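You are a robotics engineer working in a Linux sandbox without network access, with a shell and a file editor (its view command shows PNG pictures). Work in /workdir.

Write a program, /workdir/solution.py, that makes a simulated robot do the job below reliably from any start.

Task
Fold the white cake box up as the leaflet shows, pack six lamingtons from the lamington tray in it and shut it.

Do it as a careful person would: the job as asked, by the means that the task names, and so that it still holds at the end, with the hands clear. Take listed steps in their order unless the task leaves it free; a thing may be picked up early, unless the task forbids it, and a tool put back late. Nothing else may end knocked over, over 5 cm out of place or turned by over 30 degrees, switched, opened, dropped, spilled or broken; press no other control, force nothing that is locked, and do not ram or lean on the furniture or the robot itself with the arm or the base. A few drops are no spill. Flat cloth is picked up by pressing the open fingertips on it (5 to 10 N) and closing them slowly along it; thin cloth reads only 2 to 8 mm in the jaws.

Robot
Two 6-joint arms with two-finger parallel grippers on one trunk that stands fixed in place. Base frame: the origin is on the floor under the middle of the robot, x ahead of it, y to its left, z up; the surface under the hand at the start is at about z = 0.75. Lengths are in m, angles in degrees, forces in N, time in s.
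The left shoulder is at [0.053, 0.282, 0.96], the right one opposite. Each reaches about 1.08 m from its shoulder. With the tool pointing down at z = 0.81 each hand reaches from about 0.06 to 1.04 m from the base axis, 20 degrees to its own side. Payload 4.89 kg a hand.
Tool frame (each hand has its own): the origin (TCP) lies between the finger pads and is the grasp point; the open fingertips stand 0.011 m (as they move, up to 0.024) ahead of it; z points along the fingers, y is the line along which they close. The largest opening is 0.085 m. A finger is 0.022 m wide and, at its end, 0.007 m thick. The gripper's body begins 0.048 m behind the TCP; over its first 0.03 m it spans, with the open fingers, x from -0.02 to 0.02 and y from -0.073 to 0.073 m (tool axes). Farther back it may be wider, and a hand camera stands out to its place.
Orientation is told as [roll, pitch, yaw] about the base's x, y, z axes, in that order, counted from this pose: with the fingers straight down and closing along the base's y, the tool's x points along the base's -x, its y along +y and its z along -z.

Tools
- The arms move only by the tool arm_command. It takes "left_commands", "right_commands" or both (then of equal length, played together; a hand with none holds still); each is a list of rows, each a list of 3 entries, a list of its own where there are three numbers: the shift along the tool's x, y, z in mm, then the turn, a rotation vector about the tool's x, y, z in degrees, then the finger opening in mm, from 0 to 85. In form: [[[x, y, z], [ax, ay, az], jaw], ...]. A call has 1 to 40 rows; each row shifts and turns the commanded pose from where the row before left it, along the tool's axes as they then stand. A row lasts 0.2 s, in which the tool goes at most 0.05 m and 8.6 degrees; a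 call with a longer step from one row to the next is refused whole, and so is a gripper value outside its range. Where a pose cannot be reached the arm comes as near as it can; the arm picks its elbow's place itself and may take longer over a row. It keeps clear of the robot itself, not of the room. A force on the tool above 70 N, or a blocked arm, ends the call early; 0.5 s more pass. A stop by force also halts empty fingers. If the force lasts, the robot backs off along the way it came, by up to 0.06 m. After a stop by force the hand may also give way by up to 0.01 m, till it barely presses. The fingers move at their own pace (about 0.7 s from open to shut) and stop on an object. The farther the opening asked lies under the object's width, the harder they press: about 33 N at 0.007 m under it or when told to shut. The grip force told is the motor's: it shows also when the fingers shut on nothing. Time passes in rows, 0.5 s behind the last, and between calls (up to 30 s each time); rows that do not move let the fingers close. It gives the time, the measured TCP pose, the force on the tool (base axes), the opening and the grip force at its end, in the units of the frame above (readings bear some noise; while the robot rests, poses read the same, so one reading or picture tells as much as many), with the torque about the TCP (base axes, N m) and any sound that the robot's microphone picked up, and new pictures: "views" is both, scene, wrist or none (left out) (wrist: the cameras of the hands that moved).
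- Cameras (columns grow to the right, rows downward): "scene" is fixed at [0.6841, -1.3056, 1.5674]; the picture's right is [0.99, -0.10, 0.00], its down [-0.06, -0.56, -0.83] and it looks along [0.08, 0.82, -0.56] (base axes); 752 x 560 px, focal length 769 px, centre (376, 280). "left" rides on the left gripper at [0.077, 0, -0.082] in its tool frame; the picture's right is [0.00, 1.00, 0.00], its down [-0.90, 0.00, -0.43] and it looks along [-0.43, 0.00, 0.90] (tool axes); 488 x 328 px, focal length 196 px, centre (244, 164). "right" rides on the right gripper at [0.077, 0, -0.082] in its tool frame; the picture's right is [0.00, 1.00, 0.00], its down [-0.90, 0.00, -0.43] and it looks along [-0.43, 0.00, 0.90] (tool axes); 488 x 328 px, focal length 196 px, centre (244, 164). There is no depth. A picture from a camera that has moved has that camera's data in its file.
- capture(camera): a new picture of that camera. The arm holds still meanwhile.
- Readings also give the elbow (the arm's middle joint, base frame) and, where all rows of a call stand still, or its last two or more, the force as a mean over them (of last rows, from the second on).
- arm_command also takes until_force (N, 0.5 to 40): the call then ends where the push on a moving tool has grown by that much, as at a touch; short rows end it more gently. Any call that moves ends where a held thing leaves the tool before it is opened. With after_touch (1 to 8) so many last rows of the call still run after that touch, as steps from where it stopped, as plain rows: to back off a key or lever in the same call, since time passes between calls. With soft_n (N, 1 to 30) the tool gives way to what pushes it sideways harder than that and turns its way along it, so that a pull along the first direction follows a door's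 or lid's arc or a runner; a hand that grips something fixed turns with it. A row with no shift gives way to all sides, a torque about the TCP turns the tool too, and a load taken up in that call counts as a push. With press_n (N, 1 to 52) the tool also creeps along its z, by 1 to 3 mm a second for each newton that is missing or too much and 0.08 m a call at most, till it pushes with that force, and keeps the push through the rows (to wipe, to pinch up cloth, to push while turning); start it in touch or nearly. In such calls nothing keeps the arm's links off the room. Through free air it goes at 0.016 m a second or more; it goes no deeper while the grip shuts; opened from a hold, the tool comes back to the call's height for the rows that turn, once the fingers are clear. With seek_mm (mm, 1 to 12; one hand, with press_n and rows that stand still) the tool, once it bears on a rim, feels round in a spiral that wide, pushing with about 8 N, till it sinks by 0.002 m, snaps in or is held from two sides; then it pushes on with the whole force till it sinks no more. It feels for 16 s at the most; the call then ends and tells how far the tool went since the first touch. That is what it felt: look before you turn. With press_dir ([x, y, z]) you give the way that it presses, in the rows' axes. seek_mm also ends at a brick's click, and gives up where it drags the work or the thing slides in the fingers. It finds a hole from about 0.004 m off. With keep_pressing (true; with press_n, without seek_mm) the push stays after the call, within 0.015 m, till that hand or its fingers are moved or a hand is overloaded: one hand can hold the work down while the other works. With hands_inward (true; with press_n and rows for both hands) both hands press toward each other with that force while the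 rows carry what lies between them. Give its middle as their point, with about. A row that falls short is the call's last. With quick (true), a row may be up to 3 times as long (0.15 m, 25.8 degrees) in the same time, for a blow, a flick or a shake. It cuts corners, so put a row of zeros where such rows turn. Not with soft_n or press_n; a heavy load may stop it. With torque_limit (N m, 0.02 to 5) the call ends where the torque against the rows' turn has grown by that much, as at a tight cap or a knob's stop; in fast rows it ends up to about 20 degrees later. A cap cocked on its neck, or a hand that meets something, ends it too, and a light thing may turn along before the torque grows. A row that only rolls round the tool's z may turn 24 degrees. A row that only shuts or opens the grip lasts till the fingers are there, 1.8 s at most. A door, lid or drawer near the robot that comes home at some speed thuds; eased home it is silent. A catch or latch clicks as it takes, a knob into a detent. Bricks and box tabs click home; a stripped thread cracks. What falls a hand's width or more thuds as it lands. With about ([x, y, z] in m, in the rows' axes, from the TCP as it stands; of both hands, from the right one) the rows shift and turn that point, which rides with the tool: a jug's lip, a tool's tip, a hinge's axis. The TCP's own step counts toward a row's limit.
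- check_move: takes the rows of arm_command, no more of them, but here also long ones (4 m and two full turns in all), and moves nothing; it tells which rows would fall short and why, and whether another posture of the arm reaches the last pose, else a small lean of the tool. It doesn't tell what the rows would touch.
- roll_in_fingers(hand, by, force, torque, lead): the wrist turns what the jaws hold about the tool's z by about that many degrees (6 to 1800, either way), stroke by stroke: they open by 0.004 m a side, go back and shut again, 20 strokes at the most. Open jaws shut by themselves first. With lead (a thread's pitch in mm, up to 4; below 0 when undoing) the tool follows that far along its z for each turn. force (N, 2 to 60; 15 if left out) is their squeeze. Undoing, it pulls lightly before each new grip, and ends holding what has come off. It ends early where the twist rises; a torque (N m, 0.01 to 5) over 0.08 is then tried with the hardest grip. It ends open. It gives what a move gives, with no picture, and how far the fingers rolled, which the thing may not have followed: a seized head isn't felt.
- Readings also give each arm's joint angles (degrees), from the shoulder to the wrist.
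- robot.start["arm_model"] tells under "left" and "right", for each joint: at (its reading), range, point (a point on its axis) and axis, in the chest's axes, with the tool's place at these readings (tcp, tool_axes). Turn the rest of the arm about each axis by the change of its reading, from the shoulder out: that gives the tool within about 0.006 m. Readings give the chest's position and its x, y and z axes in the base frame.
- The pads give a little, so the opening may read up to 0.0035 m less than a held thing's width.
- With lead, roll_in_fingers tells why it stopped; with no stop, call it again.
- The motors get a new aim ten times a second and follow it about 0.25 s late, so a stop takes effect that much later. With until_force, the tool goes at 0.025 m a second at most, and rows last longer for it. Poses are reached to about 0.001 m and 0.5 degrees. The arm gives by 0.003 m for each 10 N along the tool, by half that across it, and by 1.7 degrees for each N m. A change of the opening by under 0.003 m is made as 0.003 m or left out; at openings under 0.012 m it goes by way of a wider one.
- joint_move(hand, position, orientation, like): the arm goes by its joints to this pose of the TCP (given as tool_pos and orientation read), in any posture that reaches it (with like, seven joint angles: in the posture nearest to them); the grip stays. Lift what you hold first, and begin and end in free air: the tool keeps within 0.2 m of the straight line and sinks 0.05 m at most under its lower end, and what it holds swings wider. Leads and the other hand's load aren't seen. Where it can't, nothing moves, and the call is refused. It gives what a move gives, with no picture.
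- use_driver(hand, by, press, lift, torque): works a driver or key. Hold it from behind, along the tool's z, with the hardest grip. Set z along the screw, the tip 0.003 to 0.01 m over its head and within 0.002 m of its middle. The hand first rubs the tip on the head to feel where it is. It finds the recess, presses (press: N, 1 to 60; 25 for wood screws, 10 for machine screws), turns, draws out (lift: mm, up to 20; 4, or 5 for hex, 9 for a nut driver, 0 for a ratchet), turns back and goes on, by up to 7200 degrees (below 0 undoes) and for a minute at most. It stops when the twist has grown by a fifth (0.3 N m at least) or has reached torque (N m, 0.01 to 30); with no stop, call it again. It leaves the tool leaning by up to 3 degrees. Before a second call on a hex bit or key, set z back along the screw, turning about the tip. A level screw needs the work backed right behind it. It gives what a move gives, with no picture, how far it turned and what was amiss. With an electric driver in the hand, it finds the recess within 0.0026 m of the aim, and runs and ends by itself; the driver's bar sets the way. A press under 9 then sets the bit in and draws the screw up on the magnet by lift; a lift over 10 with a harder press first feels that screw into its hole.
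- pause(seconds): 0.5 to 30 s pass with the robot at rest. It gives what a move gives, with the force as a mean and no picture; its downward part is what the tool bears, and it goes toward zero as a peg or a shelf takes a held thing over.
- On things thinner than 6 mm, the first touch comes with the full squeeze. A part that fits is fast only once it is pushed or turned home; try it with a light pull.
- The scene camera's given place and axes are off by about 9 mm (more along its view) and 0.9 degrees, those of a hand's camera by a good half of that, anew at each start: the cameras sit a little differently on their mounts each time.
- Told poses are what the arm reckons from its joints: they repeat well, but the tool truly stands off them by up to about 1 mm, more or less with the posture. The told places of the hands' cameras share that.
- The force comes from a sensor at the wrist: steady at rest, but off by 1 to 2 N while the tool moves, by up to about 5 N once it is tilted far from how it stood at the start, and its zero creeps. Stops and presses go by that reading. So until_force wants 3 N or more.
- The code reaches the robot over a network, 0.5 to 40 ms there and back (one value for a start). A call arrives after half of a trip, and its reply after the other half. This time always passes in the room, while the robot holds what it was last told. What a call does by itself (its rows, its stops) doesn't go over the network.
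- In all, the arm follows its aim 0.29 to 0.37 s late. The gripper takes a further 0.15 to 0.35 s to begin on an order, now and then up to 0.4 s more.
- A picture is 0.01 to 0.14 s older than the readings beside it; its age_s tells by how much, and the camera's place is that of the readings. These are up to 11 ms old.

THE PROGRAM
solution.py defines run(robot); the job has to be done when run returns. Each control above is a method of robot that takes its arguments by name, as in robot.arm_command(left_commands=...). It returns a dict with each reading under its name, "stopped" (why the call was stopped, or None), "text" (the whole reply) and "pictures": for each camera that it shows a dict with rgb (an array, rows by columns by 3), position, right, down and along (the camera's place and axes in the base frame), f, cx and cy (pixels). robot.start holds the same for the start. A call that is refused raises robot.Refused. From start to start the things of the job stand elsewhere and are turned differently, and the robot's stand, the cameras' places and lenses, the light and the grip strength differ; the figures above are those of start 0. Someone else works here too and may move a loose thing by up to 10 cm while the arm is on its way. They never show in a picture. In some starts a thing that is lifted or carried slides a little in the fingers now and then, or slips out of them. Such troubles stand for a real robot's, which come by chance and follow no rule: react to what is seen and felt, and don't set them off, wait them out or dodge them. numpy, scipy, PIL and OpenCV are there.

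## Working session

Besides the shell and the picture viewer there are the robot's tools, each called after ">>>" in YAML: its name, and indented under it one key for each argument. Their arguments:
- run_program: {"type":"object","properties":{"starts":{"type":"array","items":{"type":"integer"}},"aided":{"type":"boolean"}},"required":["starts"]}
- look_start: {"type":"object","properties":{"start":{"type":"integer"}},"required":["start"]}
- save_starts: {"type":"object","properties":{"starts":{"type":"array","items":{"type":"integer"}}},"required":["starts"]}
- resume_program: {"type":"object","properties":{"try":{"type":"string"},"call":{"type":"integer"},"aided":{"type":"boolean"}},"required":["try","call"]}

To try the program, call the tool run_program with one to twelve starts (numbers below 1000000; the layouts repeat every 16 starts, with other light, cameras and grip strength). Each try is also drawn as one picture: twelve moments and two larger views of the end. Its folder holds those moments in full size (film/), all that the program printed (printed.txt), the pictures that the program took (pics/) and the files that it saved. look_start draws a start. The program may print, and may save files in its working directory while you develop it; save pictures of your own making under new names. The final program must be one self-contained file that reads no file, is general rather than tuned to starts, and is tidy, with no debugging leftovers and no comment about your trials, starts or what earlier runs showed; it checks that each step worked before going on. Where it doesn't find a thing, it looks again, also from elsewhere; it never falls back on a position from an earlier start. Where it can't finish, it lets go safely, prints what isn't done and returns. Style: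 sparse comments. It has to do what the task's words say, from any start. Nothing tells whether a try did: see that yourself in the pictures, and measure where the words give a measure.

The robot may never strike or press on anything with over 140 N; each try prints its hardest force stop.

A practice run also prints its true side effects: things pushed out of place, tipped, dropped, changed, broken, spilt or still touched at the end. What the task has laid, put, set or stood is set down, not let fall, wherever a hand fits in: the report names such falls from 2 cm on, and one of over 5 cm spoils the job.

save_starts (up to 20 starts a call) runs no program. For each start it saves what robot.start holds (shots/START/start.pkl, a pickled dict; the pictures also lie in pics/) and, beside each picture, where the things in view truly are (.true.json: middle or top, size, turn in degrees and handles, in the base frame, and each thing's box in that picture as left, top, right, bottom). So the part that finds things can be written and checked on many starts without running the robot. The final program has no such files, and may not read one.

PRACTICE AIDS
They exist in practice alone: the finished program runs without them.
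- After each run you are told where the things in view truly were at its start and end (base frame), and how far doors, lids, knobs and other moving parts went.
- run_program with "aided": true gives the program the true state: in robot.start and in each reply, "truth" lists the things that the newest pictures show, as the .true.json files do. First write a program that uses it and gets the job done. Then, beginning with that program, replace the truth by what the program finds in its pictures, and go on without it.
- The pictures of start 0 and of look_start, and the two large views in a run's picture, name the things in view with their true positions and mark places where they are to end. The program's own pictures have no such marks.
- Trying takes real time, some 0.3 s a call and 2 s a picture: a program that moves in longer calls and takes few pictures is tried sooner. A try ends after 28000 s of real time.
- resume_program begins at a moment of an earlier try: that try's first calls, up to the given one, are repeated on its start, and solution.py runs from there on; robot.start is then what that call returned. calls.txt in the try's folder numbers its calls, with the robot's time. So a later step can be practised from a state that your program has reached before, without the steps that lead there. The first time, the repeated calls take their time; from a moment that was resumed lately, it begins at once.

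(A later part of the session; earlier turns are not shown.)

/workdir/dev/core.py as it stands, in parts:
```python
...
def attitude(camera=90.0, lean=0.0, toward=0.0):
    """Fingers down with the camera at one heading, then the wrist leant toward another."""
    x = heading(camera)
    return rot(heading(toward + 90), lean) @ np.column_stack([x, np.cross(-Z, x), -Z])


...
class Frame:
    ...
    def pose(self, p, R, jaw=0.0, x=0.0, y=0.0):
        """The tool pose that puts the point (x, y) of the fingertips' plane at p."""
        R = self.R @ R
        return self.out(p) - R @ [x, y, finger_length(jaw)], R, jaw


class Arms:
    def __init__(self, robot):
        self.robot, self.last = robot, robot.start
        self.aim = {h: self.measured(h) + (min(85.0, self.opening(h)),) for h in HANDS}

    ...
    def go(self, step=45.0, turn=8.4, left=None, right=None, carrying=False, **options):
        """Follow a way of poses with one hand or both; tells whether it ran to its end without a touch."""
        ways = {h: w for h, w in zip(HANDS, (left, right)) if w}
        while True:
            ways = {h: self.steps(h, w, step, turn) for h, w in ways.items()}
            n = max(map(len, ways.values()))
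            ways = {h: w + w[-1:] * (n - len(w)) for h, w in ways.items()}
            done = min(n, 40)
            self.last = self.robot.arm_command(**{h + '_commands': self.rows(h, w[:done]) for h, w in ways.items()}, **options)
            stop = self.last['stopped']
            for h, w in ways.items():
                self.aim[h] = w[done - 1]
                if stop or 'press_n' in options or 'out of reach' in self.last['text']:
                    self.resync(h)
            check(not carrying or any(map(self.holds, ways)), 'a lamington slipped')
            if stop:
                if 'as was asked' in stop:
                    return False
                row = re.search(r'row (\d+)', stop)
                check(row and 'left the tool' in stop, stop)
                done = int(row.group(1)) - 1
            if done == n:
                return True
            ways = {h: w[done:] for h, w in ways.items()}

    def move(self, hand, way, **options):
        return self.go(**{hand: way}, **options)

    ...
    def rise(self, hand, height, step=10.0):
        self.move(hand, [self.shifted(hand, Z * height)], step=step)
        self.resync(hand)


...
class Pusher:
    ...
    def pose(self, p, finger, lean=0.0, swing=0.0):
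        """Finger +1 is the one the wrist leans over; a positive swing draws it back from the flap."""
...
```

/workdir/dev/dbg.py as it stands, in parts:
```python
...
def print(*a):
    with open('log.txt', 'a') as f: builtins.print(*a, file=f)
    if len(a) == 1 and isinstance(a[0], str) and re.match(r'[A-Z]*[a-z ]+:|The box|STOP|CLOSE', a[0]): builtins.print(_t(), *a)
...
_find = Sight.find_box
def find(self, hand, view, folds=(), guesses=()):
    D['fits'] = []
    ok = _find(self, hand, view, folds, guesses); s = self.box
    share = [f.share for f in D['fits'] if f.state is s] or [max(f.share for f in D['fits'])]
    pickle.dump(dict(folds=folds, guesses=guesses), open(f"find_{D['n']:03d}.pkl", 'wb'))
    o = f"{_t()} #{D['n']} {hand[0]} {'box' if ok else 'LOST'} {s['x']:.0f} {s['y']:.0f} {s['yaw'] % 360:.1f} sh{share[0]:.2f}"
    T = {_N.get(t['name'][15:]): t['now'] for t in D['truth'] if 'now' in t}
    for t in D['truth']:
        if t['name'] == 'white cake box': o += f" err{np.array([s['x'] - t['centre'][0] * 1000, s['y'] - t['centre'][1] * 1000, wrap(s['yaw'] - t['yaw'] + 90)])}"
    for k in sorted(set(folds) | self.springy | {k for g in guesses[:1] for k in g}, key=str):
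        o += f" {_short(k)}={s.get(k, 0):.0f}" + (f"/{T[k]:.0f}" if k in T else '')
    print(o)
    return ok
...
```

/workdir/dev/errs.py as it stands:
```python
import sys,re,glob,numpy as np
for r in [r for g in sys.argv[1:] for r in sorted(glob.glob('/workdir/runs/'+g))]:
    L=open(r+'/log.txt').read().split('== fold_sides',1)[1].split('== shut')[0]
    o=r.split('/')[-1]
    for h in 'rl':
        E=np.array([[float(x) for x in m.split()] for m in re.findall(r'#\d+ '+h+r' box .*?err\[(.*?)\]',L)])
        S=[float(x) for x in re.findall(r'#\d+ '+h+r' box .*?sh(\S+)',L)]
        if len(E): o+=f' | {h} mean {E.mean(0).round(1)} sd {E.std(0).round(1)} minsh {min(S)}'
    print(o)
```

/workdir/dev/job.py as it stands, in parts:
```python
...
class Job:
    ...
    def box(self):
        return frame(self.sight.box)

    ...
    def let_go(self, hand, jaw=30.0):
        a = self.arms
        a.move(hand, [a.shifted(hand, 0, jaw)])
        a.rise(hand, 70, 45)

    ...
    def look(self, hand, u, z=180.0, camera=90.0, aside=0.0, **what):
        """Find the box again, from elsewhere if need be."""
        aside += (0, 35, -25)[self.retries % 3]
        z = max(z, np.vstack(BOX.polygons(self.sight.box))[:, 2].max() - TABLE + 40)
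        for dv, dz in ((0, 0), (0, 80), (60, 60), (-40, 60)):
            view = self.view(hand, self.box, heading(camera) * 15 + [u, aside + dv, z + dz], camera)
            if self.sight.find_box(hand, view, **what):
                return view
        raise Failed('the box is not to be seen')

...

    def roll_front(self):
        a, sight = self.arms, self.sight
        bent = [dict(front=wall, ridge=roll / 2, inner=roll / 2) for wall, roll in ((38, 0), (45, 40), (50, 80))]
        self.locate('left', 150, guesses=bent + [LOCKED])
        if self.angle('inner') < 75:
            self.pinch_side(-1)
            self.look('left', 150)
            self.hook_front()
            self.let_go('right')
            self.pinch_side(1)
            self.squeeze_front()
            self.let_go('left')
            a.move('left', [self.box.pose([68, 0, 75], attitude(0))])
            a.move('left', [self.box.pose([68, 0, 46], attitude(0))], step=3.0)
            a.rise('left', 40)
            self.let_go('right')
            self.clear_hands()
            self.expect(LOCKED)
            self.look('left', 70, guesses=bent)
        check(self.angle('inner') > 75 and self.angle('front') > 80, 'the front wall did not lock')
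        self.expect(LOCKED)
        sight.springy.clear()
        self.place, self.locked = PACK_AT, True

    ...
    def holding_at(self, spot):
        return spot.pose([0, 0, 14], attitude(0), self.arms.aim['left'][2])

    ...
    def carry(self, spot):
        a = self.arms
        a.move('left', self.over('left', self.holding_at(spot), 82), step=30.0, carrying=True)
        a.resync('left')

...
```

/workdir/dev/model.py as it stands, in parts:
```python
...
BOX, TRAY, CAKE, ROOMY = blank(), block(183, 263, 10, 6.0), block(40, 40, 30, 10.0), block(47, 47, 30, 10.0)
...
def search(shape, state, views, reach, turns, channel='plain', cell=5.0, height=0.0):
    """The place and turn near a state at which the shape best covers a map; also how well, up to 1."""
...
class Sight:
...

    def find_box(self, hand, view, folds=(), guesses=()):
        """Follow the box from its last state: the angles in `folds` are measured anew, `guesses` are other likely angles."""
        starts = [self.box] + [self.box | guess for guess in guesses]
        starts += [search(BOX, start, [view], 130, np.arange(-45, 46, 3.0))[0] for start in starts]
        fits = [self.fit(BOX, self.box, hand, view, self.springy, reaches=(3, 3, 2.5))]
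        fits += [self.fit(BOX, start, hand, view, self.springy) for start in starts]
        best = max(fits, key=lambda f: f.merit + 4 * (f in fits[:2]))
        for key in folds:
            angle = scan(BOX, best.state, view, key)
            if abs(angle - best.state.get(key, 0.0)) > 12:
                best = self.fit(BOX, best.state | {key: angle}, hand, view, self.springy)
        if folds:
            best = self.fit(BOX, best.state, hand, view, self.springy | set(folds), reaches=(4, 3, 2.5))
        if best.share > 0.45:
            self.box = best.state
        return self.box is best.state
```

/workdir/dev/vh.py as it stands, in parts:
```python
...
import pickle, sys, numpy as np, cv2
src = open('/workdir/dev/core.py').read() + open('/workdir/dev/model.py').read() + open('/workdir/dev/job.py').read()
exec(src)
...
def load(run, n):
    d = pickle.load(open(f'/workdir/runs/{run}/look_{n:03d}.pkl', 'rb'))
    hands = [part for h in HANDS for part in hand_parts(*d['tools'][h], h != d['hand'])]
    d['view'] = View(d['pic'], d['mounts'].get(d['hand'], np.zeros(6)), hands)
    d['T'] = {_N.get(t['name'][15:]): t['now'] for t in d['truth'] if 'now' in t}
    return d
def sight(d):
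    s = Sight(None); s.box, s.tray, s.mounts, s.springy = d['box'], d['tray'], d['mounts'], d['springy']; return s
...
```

```bash
cd /workdir && python3 - <<'E'
def edit(p, pairs):
    s=open(p).read()
    for a,b in pairs:
        assert s.count(a)==1,(s.count(a),a)
        s=s.replace(a,b)
    open(p,'w').write(s)
edit('dev/core.py',[
("self.robot, self.last = robot, robot.start\n","self.robot, self.last, self.clicks = robot, robot.start, 0\n"),
("            stop = self.last['stopped']\n","            self.clicks += self.last['text'].count('click')\n            stop = self.last['stopped']\n"),
])
edit('dev/model.py',[
("def find_box(self, hand, view, folds=(), guesses=()):","def find_box(self, hand, view, reach=130, folds=(), guesses=()):"),
("search(BOX, start, [view], 130, np.arange(-45, 46, 3.0))","search(BOX, start, [view], reach, np.arange(-45, 46, 3.0))"),
])
edit('dev/job.py',[
("for dv, dz in ((0, 0), (0, 80), (60, 60), (-40, 60)):","for dv, dz, reach in ((0, 0, 130), (0, 80, 200), (60, 60, 300), (-40, 60, 300)):"),
("self.sight.find_box(hand, view, **what)","self.sight.find_box(hand, view, reach, **what)"),
("self.holding_at(spot), 82)","self.holding_at(spot), 88)"),
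('''    def roll_front(self):''','''    def press_tabs(self):
        a = self.arms
        for z in (46, 41):
            a.move('left', [self.box.pose([68, 0, 75], attitude(0))])
            a.move('left', [self.box.pose([68, 0, z], attitude(0))], step=3.0)
            a.rise('left', 40)
            if a.clicks >= 2:
                return

    def roll_front(self):'''),
('''            a.move('left', [self.box.pose([68, 0, 75], attitude(0))])
            a.move('left', [self.box.pose([68, 0, 46], attitude(0))], step=3.0)
            a.rise('left', 40)
            self.let_go('right')
''','''            self.press_tabs()
            self.let_go('right')
'''),
])
edit('dev/dbg.py',[("def find(self, hand, view, folds=(), guesses=()):","def find(self, hand, view, reach=130, folds=(), guesses=()):"),("_find(self, hand, view, folds, guesses)","_find(self, hand, view, reach, folds, guesses)")])
E
grep -n "find_box" dev/reg.py dev/vh.py dev/errs.py; cat dev/vh.py | head -30
cat > /tmp/wide.py <<'E'
exec(open('/workdir/dev/vh.py').read())
import glob, time
rng=np.random.default_rng(0)
for run_ in ['069_start32','069_start35','069_start37','069_start38']:
    out=[]
    for f in sorted(glob.glob(f'/workdir/runs/{run_}/find_*.pkl'))[:60:5]:
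        n=int(f[-7:-4]); d=load(run_,n); s=sight(d)
        if not s.find_box(d['hand'],d['view']): continue
        ref=dict(s.box); res=''
        a=rng.uniform(0,6.28); start=ref|dict(x=ref['x']+220*np.cos(a),y=ref['y']+220*np.sin(a),yaw=ref['yaw']+rng.uniform(-30,30))
        for reach in (130,300):
            s.box=dict(start); ok=s.find_box(d['hand'],d['view'],reach)
            res+= '-' if not ok else ('+' if np.hypot(s.box['x']-ref['x'],s.box['y']-ref['y'])<8 else 'X')
        out.append(f"{n}{d['tag'][:4]}{res}")
    print(run_,*out)
E
dev/mk.sh model job; python3 /tmp/wide.py
```

```text
dev/reg.py:1:"""regression of find_box over saved looks: reg.py [run globs]"""
dev/reg.py:22:    ok = s.find_box(d['hand'], d['view'], **what); b = s.box
"""offline harness for look pkls of run 043 on"""
import pickle, sys, numpy as np, cv2
src = open('/workdir/dev/core.py').read() + open('/workdir/dev/model.py').read() + open('/workdir/dev/job.py').read()
exec(src)
np.set_printoptions(suppress=True, precision=1, linewidth=200)
_N = {'front wall': 'front', 'wall top': 'ridge', 'inner wall': 'inner', 'back wall': 'back', 'lid': 'lid', 'lid flap': 'flap'}
for _n, _s in (('left', -1), ('right', 1)):
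    _N[_n + ' side'] = ('side', _s); _N[_n + ' lid wing'] = ('wing', _s); _N[_n + ' front ear'] = ('ear', _s, 1); _N[_n + ' back ear'] = ('ear', _s, -1)
def load(run, n):
    d = pickle.load(open(f'/workdir/runs/{run}/look_{n:03d}.pkl', 'rb'))
    hands = [part for h in HANDS for part in hand_parts(*d['tools'][h], h != d['hand'])]
    d['view'] = View(d['pic'], d['mounts'].get(d['hand'], np.zeros(6)), hands)
    d['T'] = {_N.get(t['name'][15:]): t['now'] for t in d['truth'] if 'now' in t}
    return d
def sight(d):
    s = Sight(None); s.box, s.tray, s.mounts, s.springy = d['box'], d['tray'], d['mounts'], d['springy']; return s
def draw(d, state=None, shape=None, k=2, chan=None):
    v = d['view']; im = d['pic']['rgb'].copy()
    if chan: im = cv2.cvtColor(np.uint8(np.clip(getattr(v, chan) * (60 if chan == 'pale' else 127) + 128, 0, 255)), cv2.COLOR_GRAY2RGB)
    im = cv2.resize(im, None, fx=k, fy=k, interpolation=cv2.INTER_CUBIC)
    if state:
        found, keep, lift, target, normal, _ = match(shape or BOX, state, v, 'pale', 2.5)
        _, _, pixel, _ = (shape or BOX).edges(state, v)
        for p, f in zip(pixel[keep], found[keep]): cv2.circle(im, tuple(np.int32((p + .5) * k)), 2, (0, 200, 0) if f else (255, 0, 0), -1)
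    return im
def save(name, ims, cols=2):
    while len(ims) % cols: ims.append(ims[0] * 0)
    cv2.imwrite('/workdir/dev/' + name, np.vstack([np.hstack(ims[i:i + cols]) for i in range(0, len(ims), cols)])[..., ::-1])
069_start32 6squa++ 19fold-+ 24fold-+ 29rais-+ 34fold-+ 39fold-+ 44pack-+ 55pack-- 64pack-+ 71shut--
069_start35 5squa-+ 18fold-+ 23fold-+ 28rais-+ 33fold-+ 38fold-- 45pack-- 54pack-- 65pack-- 70shut--
069_start37 6squa-+ 19fold-- 24fold-- 29roll-- 34fold-+ 39rais-- 46pack-- 57pack-- 66pack-- 71shut--
069_start38 6squa-+ 19fold-+ 24fold-+ 29rais-- 34fold-+ 39fold-- 46pack-- 55pack-- 66pack-- 71shut-X
```

```bash
cd /workdir; wc -l solution.py dev/core.py dev/model.py dev/job.py; cat dev/mk.sh; cat dev/job.py
```

```text
  1233 solution.py
   219 dev/core.py
   363 dev/model.py
   651 dev/job.py
  2466 total
#!/bin/sh
# usage: mk.sh part...   (parts in dev/, concatenated after core.py)
cd /workdir; { cat dev/core.py; for p in "$@"; do cat dev/$p.py; done; } > solution.py; python3 -m py_compile solution.py
FOLD_AT, PACK_AT = Frame(710, -200, TABLE, 90), Frame(710, -85, TABLE, 90)
REST = {'left': Frame(620, 230, TABLE, 180), 'right': Frame(620, -470, TABLE, 180)}
OTHER = dict(zip(HANDS, HANDS[::-1]))
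SOFT_GRIPS = 37.2, 36.6, 36.0
SLOTS = [(u, v) for u in (-31, 20) for v in (-57, 0, 57)]
SIDES, WINGS = ([(name, side) for side in (-1, 1)] for name in ('side', 'wing'))
EARS = {end: [('ear', side, end) for side in (-1, 1)] for end in (-1, 1)}
LOCKED = dict(front=90.0, ridge=87.0, inner=92.0) | dict.fromkeys(SIDES + EARS[-1] + EARS[1], 89.0)
AJAR = [dict(back=back, lid=lid, flap=59.0)
        for back, lid in ((25, 0), (38, 15), (50, 30), (50, 50), (70, 55), (90, 55), (90, 72))]
SHUT = dict(back=89.0, lid=89.0, flap=90.0)


def near(a, b, shift=12.0, turn=4.0):
    return np.linalg.norm(a.origin - b.origin) < shift and abs(wrap(a.yaw - b.yaw)) < turn


class Job:
    """The box's frame has u toward its front wall and v toward its right side."""

    def __init__(self, robot):
        self.arms = Arms(robot)
        self.sight = Sight(self.arms)
        self.place, self.locked, self.laden = FOLD_AT, False, False
        self.floor = self.tray_shift = 0.0
        self.missed, self.retries = [], 0

    @property
    def box(self):
        return frame(self.sight.box)

    @property
    def tray(self):
        return frame(self.sight.tray)

    def angle(self, key):
        return self.sight.box.get(key, 0.0)

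    def expect(self, angles):
        self.sight.box = self.sight.box | angles

    def over(self, hand, goal, height=110.0):
        """A way up and across to above a pose."""
        return [no_lower(pose, TABLE + height + 24) for pose in (self.arms.aim[hand], goal)]

    def travel(self, hand, goal, height=110.0):
        """Go over everything to a pose, and feel the last of the way down among the things."""
        a = self.arms
        clear = no_lower(goal, TABLE + 62 + finger_length(goal[2]))
        a.move(hand, self.over(hand, goal, height) + [clear] * (height > 62))
        a.resync(hand)
        if a.aim[hand][0][2] > goal[0][2] + 3:
            check(a.move(hand, [goal], step=5.0, until_force=7), 'something is in the way of the hand')
            a.resync(hand)

    def let_go(self, hand, jaw=30.0):
        a = self.arms
        a.move(hand, [a.shifted(hand, 0, jaw)])
        a.rise(hand, 70, 45)

    def clear_hands(self, hands=HANDS):
        """Set down and let go of whatever is held, and draw back."""
        a = self.arms
        for hand in hands:
            if a.tip(hand)[2] < TABLE + 130:
                if a.opening(hand) > 1.5 and a.grip(hand) > 1 or self.laden and hand == 'left':
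                    a.touch(hand, Z * min(0.0, TABLE + 10 - a.tip(hand)[2]))
                    a.move(hand, [a.shifted(hand, 0, min(85.0, a.opening(hand) + 16))])
                a.rise(hand, 40)
        self.laden = False
        a.go(**{hand: self.over(hand, REST[hand].pose([0, 0, 230], attitude(0), 85), 170) for hand in hands})
        for hand in hands:
            a.resync(hand)

    def visit(self, hand, place, at, camera):
        goal = place.pose(at, attitude(camera), 85)
        if np.linalg.norm(goal[0] - self.arms.aim[hand][0]) > 15 or self.arms.aim[hand][2] < 85:
            self.travel(hand, goal, 140)

    def view(self, hand, place, at, camera):
        self.visit(hand, place, at, camera)
        return self.sight.view(hand)

    def look(self, hand, u, z=180.0, camera=90.0, aside=0.0, **what):
        """Find the box again, from elsewhere if need be."""
        aside += (0, 35, -25)[self.retries % 3]
        z = max(z, np.vstack(BOX.polygons(self.sight.box))[:, 2].max() - TABLE + 40)
        for dv, dz, reach in ((0, 0, 130), (0, 80, 200), (60, 60, 300), (-40, 60, 300)):
            view = self.view(hand, self.box, heading(camera) * 15 + [u, aside + dv, z + dz], camera)
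            if self.sight.find_box(hand, view, reach, **what):
                return view
        raise Failed('the box is not to be seen')

    def look_at_tray(self):
        for camera, z in ((180, 210), (130, 260), (220, 300)):
            view = self.view('left', Frame(*self.tray.origin, 0), heading(camera) * 55 + Z * z, camera)
            if self.sight.find_tray('left', view):
                return view
        raise Failed('the tray is not to be seen')

    def find_things(self):
        a, sight = self.arms, self.sight
        views = [sight.view(hand) for hand in HANDS]
        for y in (320, 170, 470, None):
            if sight.survey(sight.view('scene'), views):
                return
            check(y, 'the box and the tray are not to be seen')
            left, right = ([Frame(660, side * y, TABLE, 180).pose([0, 0, 280], attitude(0), 85)] for side in (1, -1))
            a.go(left=left, right=right)
            views += [sight.view(hand) for hand in HANDS]

    def tray_edge(self):
        return min(self.tray.out([x, y, 0])[1] for x in (-95, 95) for y in (-135, 135))

    def slide_tray(self, shift):
        """Slide the tray along the table by its rim."""
        a, tray = self.arms, self.tray
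        side = min(range(4), key=lambda k: heading(tray.yaw + 90 * k) @ [1, 0.6, 0])
        R = attitude(wrap(90 * side + tray.yaw - 90, 180) + 180 - tray.yaw)
        rim = heading(90 * side) * [93, 133, 0]
        self.travel('left', tray.pose(rim + Z * 42, R, 30))
        check(a.move('left', [tray.pose(rim + Z * 6, R, 30)], step=4.0, until_force=4), 'something is in the way of the rim')
        a.move('left', [a.shifted('left', 0, 0)] * 2)
        check(1.2 < a.opening('left') < 6, 'the rim was missed')
        a.move('left', [a.shifted('left', Y * shift)], step=10.0)
        self.let_go('left', 24)
        self.sight.tray['y'] += shift
        self.look_at_tray()
        self.tray_shift += np.clip(self.tray.origin[1] - tray.origin[1], *sorted((0.0, shift)))

    def make_room(self):
        self.look_at_tray()
        missing = lambda: FOLD_AT.origin[1] + 225 - self.tray_edge()
        if missing() > 10:
            self.slide_tray(missing())
        check(missing() < 15, 'the tray is in the way')

    def drag_box(self):
        """Slide the open box under two fingertips; it turns with them only over a long way."""
        a, box = self.arms, self.box
        turn = np.clip(wrap(self.place.yaw - box.yaw), -60, 60)
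        ends = np.array([box.origin, self.place.origin])
        via = ends.mean(axis=0)
        while (legs := np.linalg.norm(via - ends, axis=1)).sum() < 5.5 * abs(turn):
            via = via - Y * 5
        R = attitude(wrap(box.yaw + turn / 2 - 90, 180) + 180 - box.yaw - turn / 2)
        self.travel('right', box.pose([0, 0, 12], R, 85))
        check(a.touch('right', -Z * 20), 'nothing is under the fingers')
        a.bear_down('right', 8)
        z = a.aim['right'][0][2] - box.pose([0, 0, 0], R, 85)[0][2]
        stops = Frame(*via, box.yaw + turn * legs[0] / (legs.sum() + 1e-6)), Frame(*self.place.origin, box.yaw + turn)
        a.bear_down('right', 8, [stop.pose([0, 0, z], R, 85) for stop in stops], step=10.0, turn=3.0)
        a.rise('right', 40)
        self.expect(stand(stops[1]))

    def shift_box(self):
        """Slide the box by its finished front wall."""
        a = self.arms
        grip = lambda place, z, jaw: place.pose([70.7, 0, z], attitude(90), jaw)
        self.travel('right', grip(self.box, 68, 30), 150)
        check(a.move('right', [grip(self.box, 25, 30)], step=5.0, until_force=5), 'something is in the way of the front wall')
        a.move('right', [grip(self.box, 25, 0)] * 2)
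        check(5 < a.opening('right') < 13, 'the front wall was missed')
        a.move('right', [grip(self.place, 25.5, 0)], step=12.0, turn=4.0)
        self.let_go('right')
        self.expect(stand(self.place))

    def bring_box(self):
        for _ in range(6):
            self.look('right', -70, 230)
            if near(self.box, self.place):
                return
            if self.locked:
                self.shift_box()
            else:
                self.drag_box()
        raise Failed('the box will not come to its place')

    def locate(self, hand, u, *where, **what):
        """Look at the box, and fetch it first if it is not at its place."""
        view = self.look(hand, u, *where, **what)
        if near(self.box, self.place, 18, 6):
            return view
        self.clear_hands()
        self.bring_box()
        self.clear_hands()
        return self.look(hand, u, *where)

    def square_up(self):
        self.bring_box()
        spots = {'right': ((40, 20, 230, 90), (-140, 0, 270, 180), (-60, 30, 250, 10), (-240, 20, 190, 90)),
                 'left': ((180, 40, 200, 90), (80, 40, 250, 0), (40, 60, 220, 150), (-30, 60, 200, 90))}
        for hand in spots:
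            if hand not in self.sight.mounts:
                self.sight.calibrate(hand, [self.view(hand, self.box, spot[:3], spot[3]) for spot in spots[hand]])
                self.clear_hands()

    def hold(self, hand, u, R, force, look_from, z=3.0):
        """Press the box to the table with one hand while the other watches."""
        a = self.arms
        self.locate(OTHER[hand], look_from)
        self.travel(hand, self.box.pose([u, 0, z + 10], R))
        check(a.touch(hand, -Z * 18), 'the box is not under the finger')
        self.look(OTHER[hand], look_from)
        check(np.linalg.norm(self.box.into(a.tip(hand)) - [u, 0, z]) < 9, 'the box has moved')
        a.bear_down(hand, force)

    def feel_table(self, hand, tool):
        """Set the fingers down beside a flat flap; gives the level at which they meet its edge."""
        a, out = self.arms, self.box.R @ tool.crease.out
        level = lambda: self.box.into(a.tip(hand))[2]
        for gap in (6, 12):
            self.travel(hand, tool.pose(tool.crease.point(0, tool.crease.width + gap) + Z * 7, -1, 0, 6), 110 if gap == 6 else 10)
            zero = a.force(hand)
            if not a.touch(hand, -Z * 12) or level() < self.floor - 1.2:
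                # Past the table's edge: close up to the card, where there may still be some table.
                a.move(hand, [a.shifted(hand, Z * (self.floor + 1.5 - level()))])
                met = a.touch(hand, -out * (gap + 5))
                a.move(hand, [a.shifted(hand, out * (1 if met else gap + 5))])
                a.touch(hand, -Z * 4)
                a.resync(hand)
                return level() - 0.3, zero
            if level() < 1.6:
                self.floor = level()
                return self.floor - 0.3, zero
        raise Failed('no room beside the flap')

    def prise(self, hand, tool, angle, push=13.0):
        """Lift a flat flap: one finger raises its edge by friction, then the other takes it from lower down."""
        a, crease = self.arms, tool.crease
        w, out = crease.width, self.box.R @ crease.out
        level, zero = self.feel_table(hand, tool)
        give = push / 3
        for _ in range(4):
            a.move(hand, [tool.pose(crease.point(0, w - give) + Z * level, -1, 0, 6)], step=4.0)
            missing = push - (a.force(hand) - zero) @ out
            if abs(missing) < 0.2 * push or give > 11:
                break
            give += missing / 3
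        sprung = (a.measured(hand)[0] - a.aim[hand][0]) @ out
        crease.at = crease.at + crease.out * (sprung - give) * (missing < 0.6 * push) + Z * level
        rise, lean = 7.0, np.degrees(np.arcsin(6.5 / (2 * tool.REACH)))
        first = np.degrees(rise / w)
        way = [tool.pose(crease.point(first * k, w - sprung), -1, lean * k, 6) for k in (1 / 3, 2 / 3, 1)]
        way += [tool.pose(crease.point(first, w - sprung), -1, lean, 0)]
        for t in np.r_[first, sweep(first, angle, 270 / w)]:
            give = sprung * np.interp(t, [20, 50], [1, 0.15])
            lap = np.interp(t, [60, 90], [6.5, 10])
            way.append(tool.pose(crease.push_point(t, lap) - crease.out * give * (t < 90), 1, lean, -4))
        a.move(hand, way)
        return lean

    def fold(self, key, crease, camera, toward, angle, dwell):
        """Overfold a flap and hold it there, since it springs back by two fifths."""
        a, tool = self.arms, Pusher(self.box, crease, camera, toward)
        lean = self.prise('right', tool, angle)
        a.wait(dwell)
        back = [crease.push_point(t) for t in sweep(angle, 0.55 * angle - 14, 15)]
        a.move('right', [tool.pose(p, 1, lean, -4) for p in back + [back[-1] + crease.out * 12 + Z * 5]])
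        self.expect({key: 0.57 * angle + 1})

    def confirm(self, hand, u, folds, least, what, camera=90.0):
        unseen = folds
        for aside in (0, 50):
            self.look(hand, u, camera=camera, aside=aside, folds=unseen)
            unseen = [key for key in unseen if self.angle(key) <= least]
            if not unseen:
                return
        raise Failed(what + ' did not stay folded')

    def fold_sides(self):
        self.hold('left', 35, attitude(90, 30, 10), 35, -110)
        for key, side in zip(SIDES, (-1, 1)):
            if self.angle(key) <= 62:
                self.fold(key, Crease(-15, side * 96.5, side * 90, 55), 90, 180, 136, 7)
                self.sight.springy.add(key)
        # Seen from one side, the far flap has the same outline flat as folded; hence the view along the middle.
        self.confirm('right', -70, SIDES, 62, 'a side', 180)

    def ear_pose(self, end, side, angle, gap=0.0, radius=40.0):
        """Upright shut fingers against an ear's outer face; low at first, or the side would tip and jam the ear."""
        height = np.interp(angle, [50, 100], [16, 30])
        c, s = np.cos(np.radians([SIDE_REST, angle])), np.sin(np.radians([SIDE_REST, angle]))
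        up, inward = np.array([0, side * c[0], s[0]]), np.array([0, -side * s[0], c[0]])
        along, normal = end * c[1] * X + s[1] * inward, end * s[1] * X - c[1] * inward
        p = np.array([end * 71, side * 96.5, HALF]) + up * height + along * radius
        R = attitude(90)
        clear = HALF + gap + np.abs(normal @ R[:, :2]) @ [TIP_X, TIP_Y] + max(0.0, -normal[2]) * (54 - height)
        return self.box.pose(p + normal * [1, 1, 0] * clear, R)

    def fold_ears(self, end, angle, dwell, least, hold_at, force):
        """An ear left under `least` degrees would stop the wall that rises behind it."""
        a, least = self.arms, least - 2 * self.retries
        self.hold('left', hold_at, attitude(90, 30, 10), force, hold_at - 155)
        for key, side in zip(EARS[end], (-1, 1)):
            if self.angle(key) <= least:
                self.travel('right', self.ear_pose(end, side, 0, 9), 85)
                way = [self.ear_pose(end, side, t) for t in sweep(-15, angle, 15)]
                check(a.move('right', way, until_force=12), 'an ear jammed')
< truncated lines 309-353 >
..."""
        a, wall, roll = self.arms, self.angle('front'), self.angle('ridge') + self.angle('inner')
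        shut = lambda p: self.box.pose(p + X * TIP_Y, attitude(90))
        outermost = lambda t: shut(front_point(t, roll, 51.4 * (t + roll <= 90)) - Z * 10)
        start = outermost(wall - 10)
        a.move('left', [offset(start, self.box.R @ [15, 0, z]) for z in (110, 30)] + [start])
        a.move('left', [outermost(t) for t in sweep(wall - 10, 90, 8)])
        if roll > 15:
            a.move('left', [a.shifted('left', Z * 55)], step=10.0)
        bends = (90, 15), (90, 30), (90, 45), (89, 60), (88, 72), (87, 84)
        a.move('left', [shut(front_point(t, bend, 44)) for t, bend in bends], step=4.0)

    def squeeze_front(self):
        a = self.arms
        grip = lambda jaw, z: self.box.pose([76 - max(jaw, 9.6) / 2, 0, z], attitude(90), jaw)
        for jaw in (0, 8, 16, 24, 32, 40, 48):
            a.move('left', [self.straddle(88, 44 - jaw / 16, jaw)], step=4.0)
        a.move('left', [self.straddle(roll, r) for roll, r in ((100, 42), (115, 43), (130, 44), (145, 45), (158, 45))], step=4.0)
        for jaw, z in ((20, 14), (16, 16), (12, 18), (0, 19), (0, 17)):
            a.move('left', [grip(jaw, z)], step=4.0)
        for _ in range(4):
            if a.opening('left') < 11:
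                break
            a.move('left', [self.box.pose([68, 0, 17], attitude(90), 26)])
            a.move('left', [self.box.pose([68, 0, 10], attitude(90), 26)], step=4.0)
            for jaw, z in ((16, 10), (12, 11), (0, 12)):
                a.move('left', [grip(jaw, z)], step=4.0)
        check(5 < a.opening('left') < 12, 'the inner wall did not come down')

    def press_tabs(self):
        a = self.arms
        for z in (46, 41):
            a.move('left', [self.box.pose([68, 0, 75], attitude(0))])
            a.move('left', [self.box.pose([68, 0, z], attitude(0))], step=3.0)
            a.rise('left', 40)
            if a.clicks >= 2:
                return

    def roll_front(self):
        a, sight = self.arms, self.sight
        bent = [dict(front=wall, ridge=roll / 2, inner=roll / 2) for wall, roll in ((38, 0), (45, 40), (50, 80))]
        self.locate('left', 150, guesses=bent + [LOCKED])
        if self.angle('inner') < 75:
            self.pinch_side(-1)
            self.look('left', 150)
            self.hook_front()
            self.let_go('right')
            self.pinch_side(1)
            self.squeeze_front()
            self.let_go('left')
            self.press_tabs()
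            self.let_go('right')
            self.clear_hands()
            self.expect(LOCKED)
            self.look('left', 70, guesses=bent)
        check(self.angle('inner') > 75 and self.angle('front') > 80, 'the front wall did not lock')
        self.expect(LOCKED)
        sight.springy.clear()
        self.place, self.locked = PACK_AT, True

    def fold_lid_flaps(self):
        self.hold('left', -160, attitude(90, 33, 10), 35, -280)
        for key, side in zip(WINGS, (-1, 1)):
            if self.angle(key) <= 75:
                self.fold(key, Crease(-213, side * 92.5, side * 90, 47), 90, 180, 163, 5)
        self.confirm('right', -250, WINGS, 75, 'a wing', 180)
        if self.angle('flap') <= 40:
            # Left springy, the flap bears on the front wall and keeps the lid shut.
            self.fold('flap', Crease(-267, 0, 180, 46), 180, 270, 114, 1)
            self.expect({'flap': 59.0})
        self.confirm('right', -300, ['flap'], 40, 'the flap')

    def brace_front(self, force):
        self.hold('left', 77, attitude(0, 20, 0), force, -150, 57)

    def raise_back(self):
        a, chain = self.arms, Crease(-74, 0, 180, 194.5)
        self.brace_front(25)
        if self.angle('back') <= 16:
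            # A flat lid can be caught only under its flap, a slightly raised one under its end.
            reach, top = (201.5, 104) if self.angle('back') < 8 else (184, 90)
            leant = lambda t: attitude(0, np.interp(t, [5, 70], [45, 15]), 180)
            edge = lambda t, r=reach: self.box.pose(chain.point(t, r), leant(t), 20, TIP_X)
            self.travel('right', edge(5.5, 240))
            a.move('right', [edge(5.5)])
            a.move('right', [edge(t) for t in sweep(5.5, top, 5)])
            a.wait(2)
            a.move('right', [edge(t) for t in sweep(top, 30, 8)] + [edge(30, 245)])
            a.rise('right', 50, 25)
            self.expect({'back': 25.0})
            self.sight.springy |= {'back', 'lid'}
        self.confirm('right', -150, ['back'], 16, 'the back wall')

    def slot_cake(self, slot):
        return stand(Frame(*self.box.out([*slot, 3]), self.box.yaw)) | SOLID

    def best_grasp(self, cakes, others):
        """The cake and the way round that leave the fingers most room, and how wide they may open."""
        walls = self.box.out([[u, v, 0] for u in np.linspace(-69, 66, 15) for v in np.linspace(-95, 95, 20)
                              if u in (-69, 66) or abs(v) == 95])
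        square = np.array([[x, y, 0] for x in (-20, -10, 0, 10, 20) for y in (-20, -10, 0, 10, 20)])
        options = []
        for cake in cakes:
            things = np.vstack([walls] + [frame(c).out(square) for c in cakes + others if c is not cake])
            for turn in (0, 90):
                grasp = Frame(*frame(cake).origin, wrap(cake['yaw'] + turn - 150, 180) + 150)
                x, y, _ = np.abs(grasp.into(things)).T
                room = min(y[x < 16].min(initial=99.0), 42.0)
                misses = sum(near(grasp, missed, 20, 30) for missed in self.missed)
                merit = room - 15 * misses - 0.01 * grasp.origin[1] - 0.01 * abs(grasp.yaw - 120)
                options.append((merit, grasp, np.clip(2 * room - 20, 46, 60)))
        return max(options, key=lambda option: option[0])[1:]

    def foot_level(self, point):
        on_tray = (np.abs(self.tray.into(point))[:2] < [95, 135]).all()
        return TABLE + (4 if on_tray else 3 * (np.abs(self.box.into(point))[:2] < [74, 96]).all())

    def pick(self, grasp, jaw):
        """Take a cake softly; gives where it stood, or nothing if it is gone."""
        a = self.arms
        for _ in range(3):
            grasp = Frame(*grasp.origin[:2], self.foot_level(grasp.origin), grasp.yaw)
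            self.travel('left', grasp.pose([0, 0, 66], attitude(0), jaw), 85)
            view = self.sight.view('left')
            cake, score = search(CAKE, stand(grasp) | SOLID, [view], 15, np.arange(-45, 45, 3.0), 'crumb', 1.5, 30)
            if score < 0.2 or cover(view, cake) < 0.6:
                return None
            grasp, moved = frame(cake), np.linalg.norm(frame(cake).origin - grasp.origin)
            if moved < 8:
                break
        a.move('left', [grasp.pose([0, 0, 50], attitude(0), jaw)])
        if a.move('left', [grasp.pose([0, 0, 14], attitude(0), jaw)], step=5.0, until_force=4):
            misses = sum(near(grasp, missed, 20, 360) for missed in self.missed)
            a.move('left', [a.shifted('left', 0, SOFT_GRIPS[min(misses, 2)])] * 3)
            a.wait(0.5)
            self.laden = a.holds('left')
            if self.laden:
                return grasp
        self.missed.append(grasp)
        a.move('left', [a.shifted('left', 0, jaw)])
        a.rise('left', 60, 20)
        return None

    def holding_at(self, spot):
        return spot.pose([0, 0, 14], attitude(0), self.arms.aim['left'][2])

    def set_down(self, spot):
        """Lower the held cake onto a spot and leave it there, unless something is in its way."""
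        a = self.arms
        a.move('left', [self.holding_at(spot)], step=5.0, until_force=3.5, carrying=True)
        if a.tip('left')[2] > spot.origin[2] + 28:
            a.move('left', [a.shifted('left', Z * 30)], step=15.0, carrying=True)
            return False
        a.move('left', [a.shifted('left', 0, 47)] * 2)
        self.laden = False
        a.rise('left', 70, 20)
        return True

    def carry(self, spot):
        a = self.arms
        a.move('left', self.over('left', self.holding_at(spot), 88), step=30.0, carrying=True)
        a.resync('left')

    def put(self, slot, origin):
        box, spot = self.sight.box, frame(self.slot_cake(slot))
        self.carry(spot)
        moved = self.sight.find_box('right', self.sight.view('right')) and not near(self.box, frame(box), 13, 5)
        if not moved:
            self.sight.box = box
        if moved or not self.set_down(spot):
            self.carry(origin)
            self.set_down(origin)
            raise Failed('the place for the lamington was not free')

    def pack(self):
        for _ in range(12):
            view = self.locate('left', -5, 190, 0)
            free = [slot for slot in SLOTS if cover(view, self.slot_cake(slot)) < 0.55]
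            packed = [self.slot_cake(slot) for slot in SLOTS if slot not in free]
            if not free:
                return
            inside = lambda cake: (np.abs(self.box.into(frame(cake).origin))[:2] < [74, 96]).all()
            seen = find_cakes(view, TABLE + 3, packed)
            cakes = list(filter(inside, seen))
            if not cakes:
                cakes = find_cakes(self.look_at_tray(), TABLE + 4, packed)
                cakes = [cake for cake in cakes if np.linalg.norm(frame(cake).origin - self.tray.origin) < 220] or cakes + seen
            check(cakes, 'a lamington is missing')
            self.visit('right', self.box, [-260, 15, 230], 90)
            origin = self.pick(*self.best_grasp(cakes, packed))
            if origin:
                self.put(free[0], origin)
        raise Failed('the lamingtons are not all in')

    def lid_pose(self, back, lid):
        """Where the right fingers hold a fresh lid at these angles: by its end while it rises, then on its face."""
        hinge, t = lid_hinge(back), back + lid
        if t <= 90:
            return self.box.pose(hinge.push_point(t, 14), attitude(180, 12, 180), 20, -TIP_X)
        R, n = attitude(180, np.interp(t, [90, 130], [12, 25]), 180), (hinge.point(t, 0) - hinge.at) / HALF
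        return self.box.pose(hinge.point(t, np.interp(t, [90, 135], [124, 72])) + n * TIP_X * abs(n @ R[:, 0]), R, 20)

    def slack_lid_pose(self, back, lid):
        """A lid that has sprung open bends too soon, so one finger keeps the back wall up by its top."""
        t = back + lid
        jaw, sink = np.interp(t, [110, 140], [0, 60]), np.interp(t, [125, 140], [0, 4]) * (back > 85)
        return self.box.pose(lid_hinge(back).point(t, 9) - Z * sink, attitude(90, min(45.0, 180 - t), 180), jaw, y=-jaw / 2 - 2.5)

    def lower_lid(self):
        """The right hand swings the lid over; the left braces the box, then tucks the flap in."""
        a = self.arms
        self.brace_front(15)
        pose = self.lid_pose if self.angle('lid') < 25 else self.slack_lid_pose
        back, lid = self.angle('back') - 6, np.clip(self.angle('lid') - 5, 0, 48)
        start = pose(back, lid)
        self.travel('right', offset(start, -self.box.R @ X * 35), 210)
        way = [start] + [pose(t, lid) for t in sweep(back, 88, 6)] + [pose(90, t) for t in sweep(lid, 54, 6)]
        check(a.move('right', way, until_force=25), 'the lid jammed')
        a.rise('left', 14, 7)
        hook = lambda u, z: self.box.pose([u, 0, z], attitude(0, 10, 0), 20, -TIP_X)
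        a.move('left', [a.shifted('left', self.box.R @ [45, 0, 10]), hook(115, 95)])
        a.move('right', [pose(90, t) for t in (57, 60)])
        a.move('left', [hook(u, z) for u, z in ((88, 92), (76, 80), (66, 72), (57, 68))], step=6.0)
        went_in = a.go(left=[hook(u, 66) for u in np.linspace(57.5, 63, 8)],
                       right=[pose(90, t) for t in sweep(60, 80, 2.5)], until_force=14)
        a.move('left', [hook(85, 75)], step=10.0)
        a.move('left', [hook(150, 120)])
        if went_in:
            a.move('right', [pose(90, t) for t in sweep(80, 90.5, 2)], until_force=14)
        a.rise('right', 160, 25)
        self.expect(SHUT)

    def is_shut(self):
        """From above, the walls of the open box have nearly the shut one's outline; the cakes tell them apart."""
        view = self.look('right', 0, 225, guesses=AJAR + [SHUT])
        down = lambda: self.angle('back') + self.angle('lid') > 168
        if down():
            self.expect(SHUT if np.mean([cover(view, self.slot_cake(slot)) for slot in SLOTS]) < 0.3 else AJAR[0])
        return down()

    def shut(self):
        a = self.arms
        if not self.is_shut():
            self.lower_lid()
            check(self.is_shut(), 'the lid did not stay shut')
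        overlap = self.box.out([76, 0, 0])[1] + 25 - (self.tray_edge() - self.tray_shift)
        if self.tray_shift and overlap > 8:
            self.clear_hands()
            push = lambda u: self.box.pose([u, 0, 18], attitude(0, 15, 0), 85, -TIP_X)
            self.travel('left', push(86))
            a.move('left', [push(76 - overlap), push(86 - overlap)], step=10.0)
            self.expect(stand(Frame(*self.box.out([-overlap, 0, 0]), self.box.yaw)))
            self.clear_hands()
            check(self.is_shut(), 'the lid did not stay shut')
        press = lambda z: self.box.pose([40, 0, z], attitude(180), 50)
        self.travel('right', press(75))
        level = a.move('right', [press(57.5)], step=3.0, until_force=12)
        a.rise('right', 40)
        check(level and self.is_shut(), 'the lid did not go down')

    def return_tray(self):
        if abs(self.tray_shift) > 15:
            self.look_at_tray()
            self.slide_tray(-self.tray_shift)
        check(abs(self.tray_shift) <= 15, 'the tray did not slide back')


STEPS = (
    ('finding the things', Job.find_things),
    ('making room', Job.make_room),
    ('laying the box straight', Job.square_up),
    ('folding the sides', Job.fold_sides),
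    ('folding the back ears', Job.fold_back_ears),
    ('folding the front ears', Job.fold_front_ears),
    ('raising the front wall', Job.raise_front),
    ('locking the front wall', Job.roll_front),
    ('folding the lid flaps', Job.fold_lid_flaps),
    ('raising the back wall', Job.raise_back),
    ('packing', Job.pack),
    ('shutting the lid', Job.shut),
    ('putting the tray back', Job.return_tray),
)


def attempt(job, step):
    """Run a step and clear the hands; gives the reason if it failed."""
    try:
        try:
            step(job)
        finally:
            job.clear_hands()
    except (Failed, job.arms.robot.Refused) as why:
        return why


def run(robot):
    job = Job(robot)
    for n, (name, step) in enumerate(STEPS):
        for retries in range(6 if step is Job.pack else 4):
            job.retries = retries
            why = attempt(job, step)
            if why is None:
                break
            print(f'{name}: {why}')
        else:
            print('Not done: ' + ', '.join(name for name, _ in STEPS[n:]))
            return
    print('The box is folded, packed and shut.')
```

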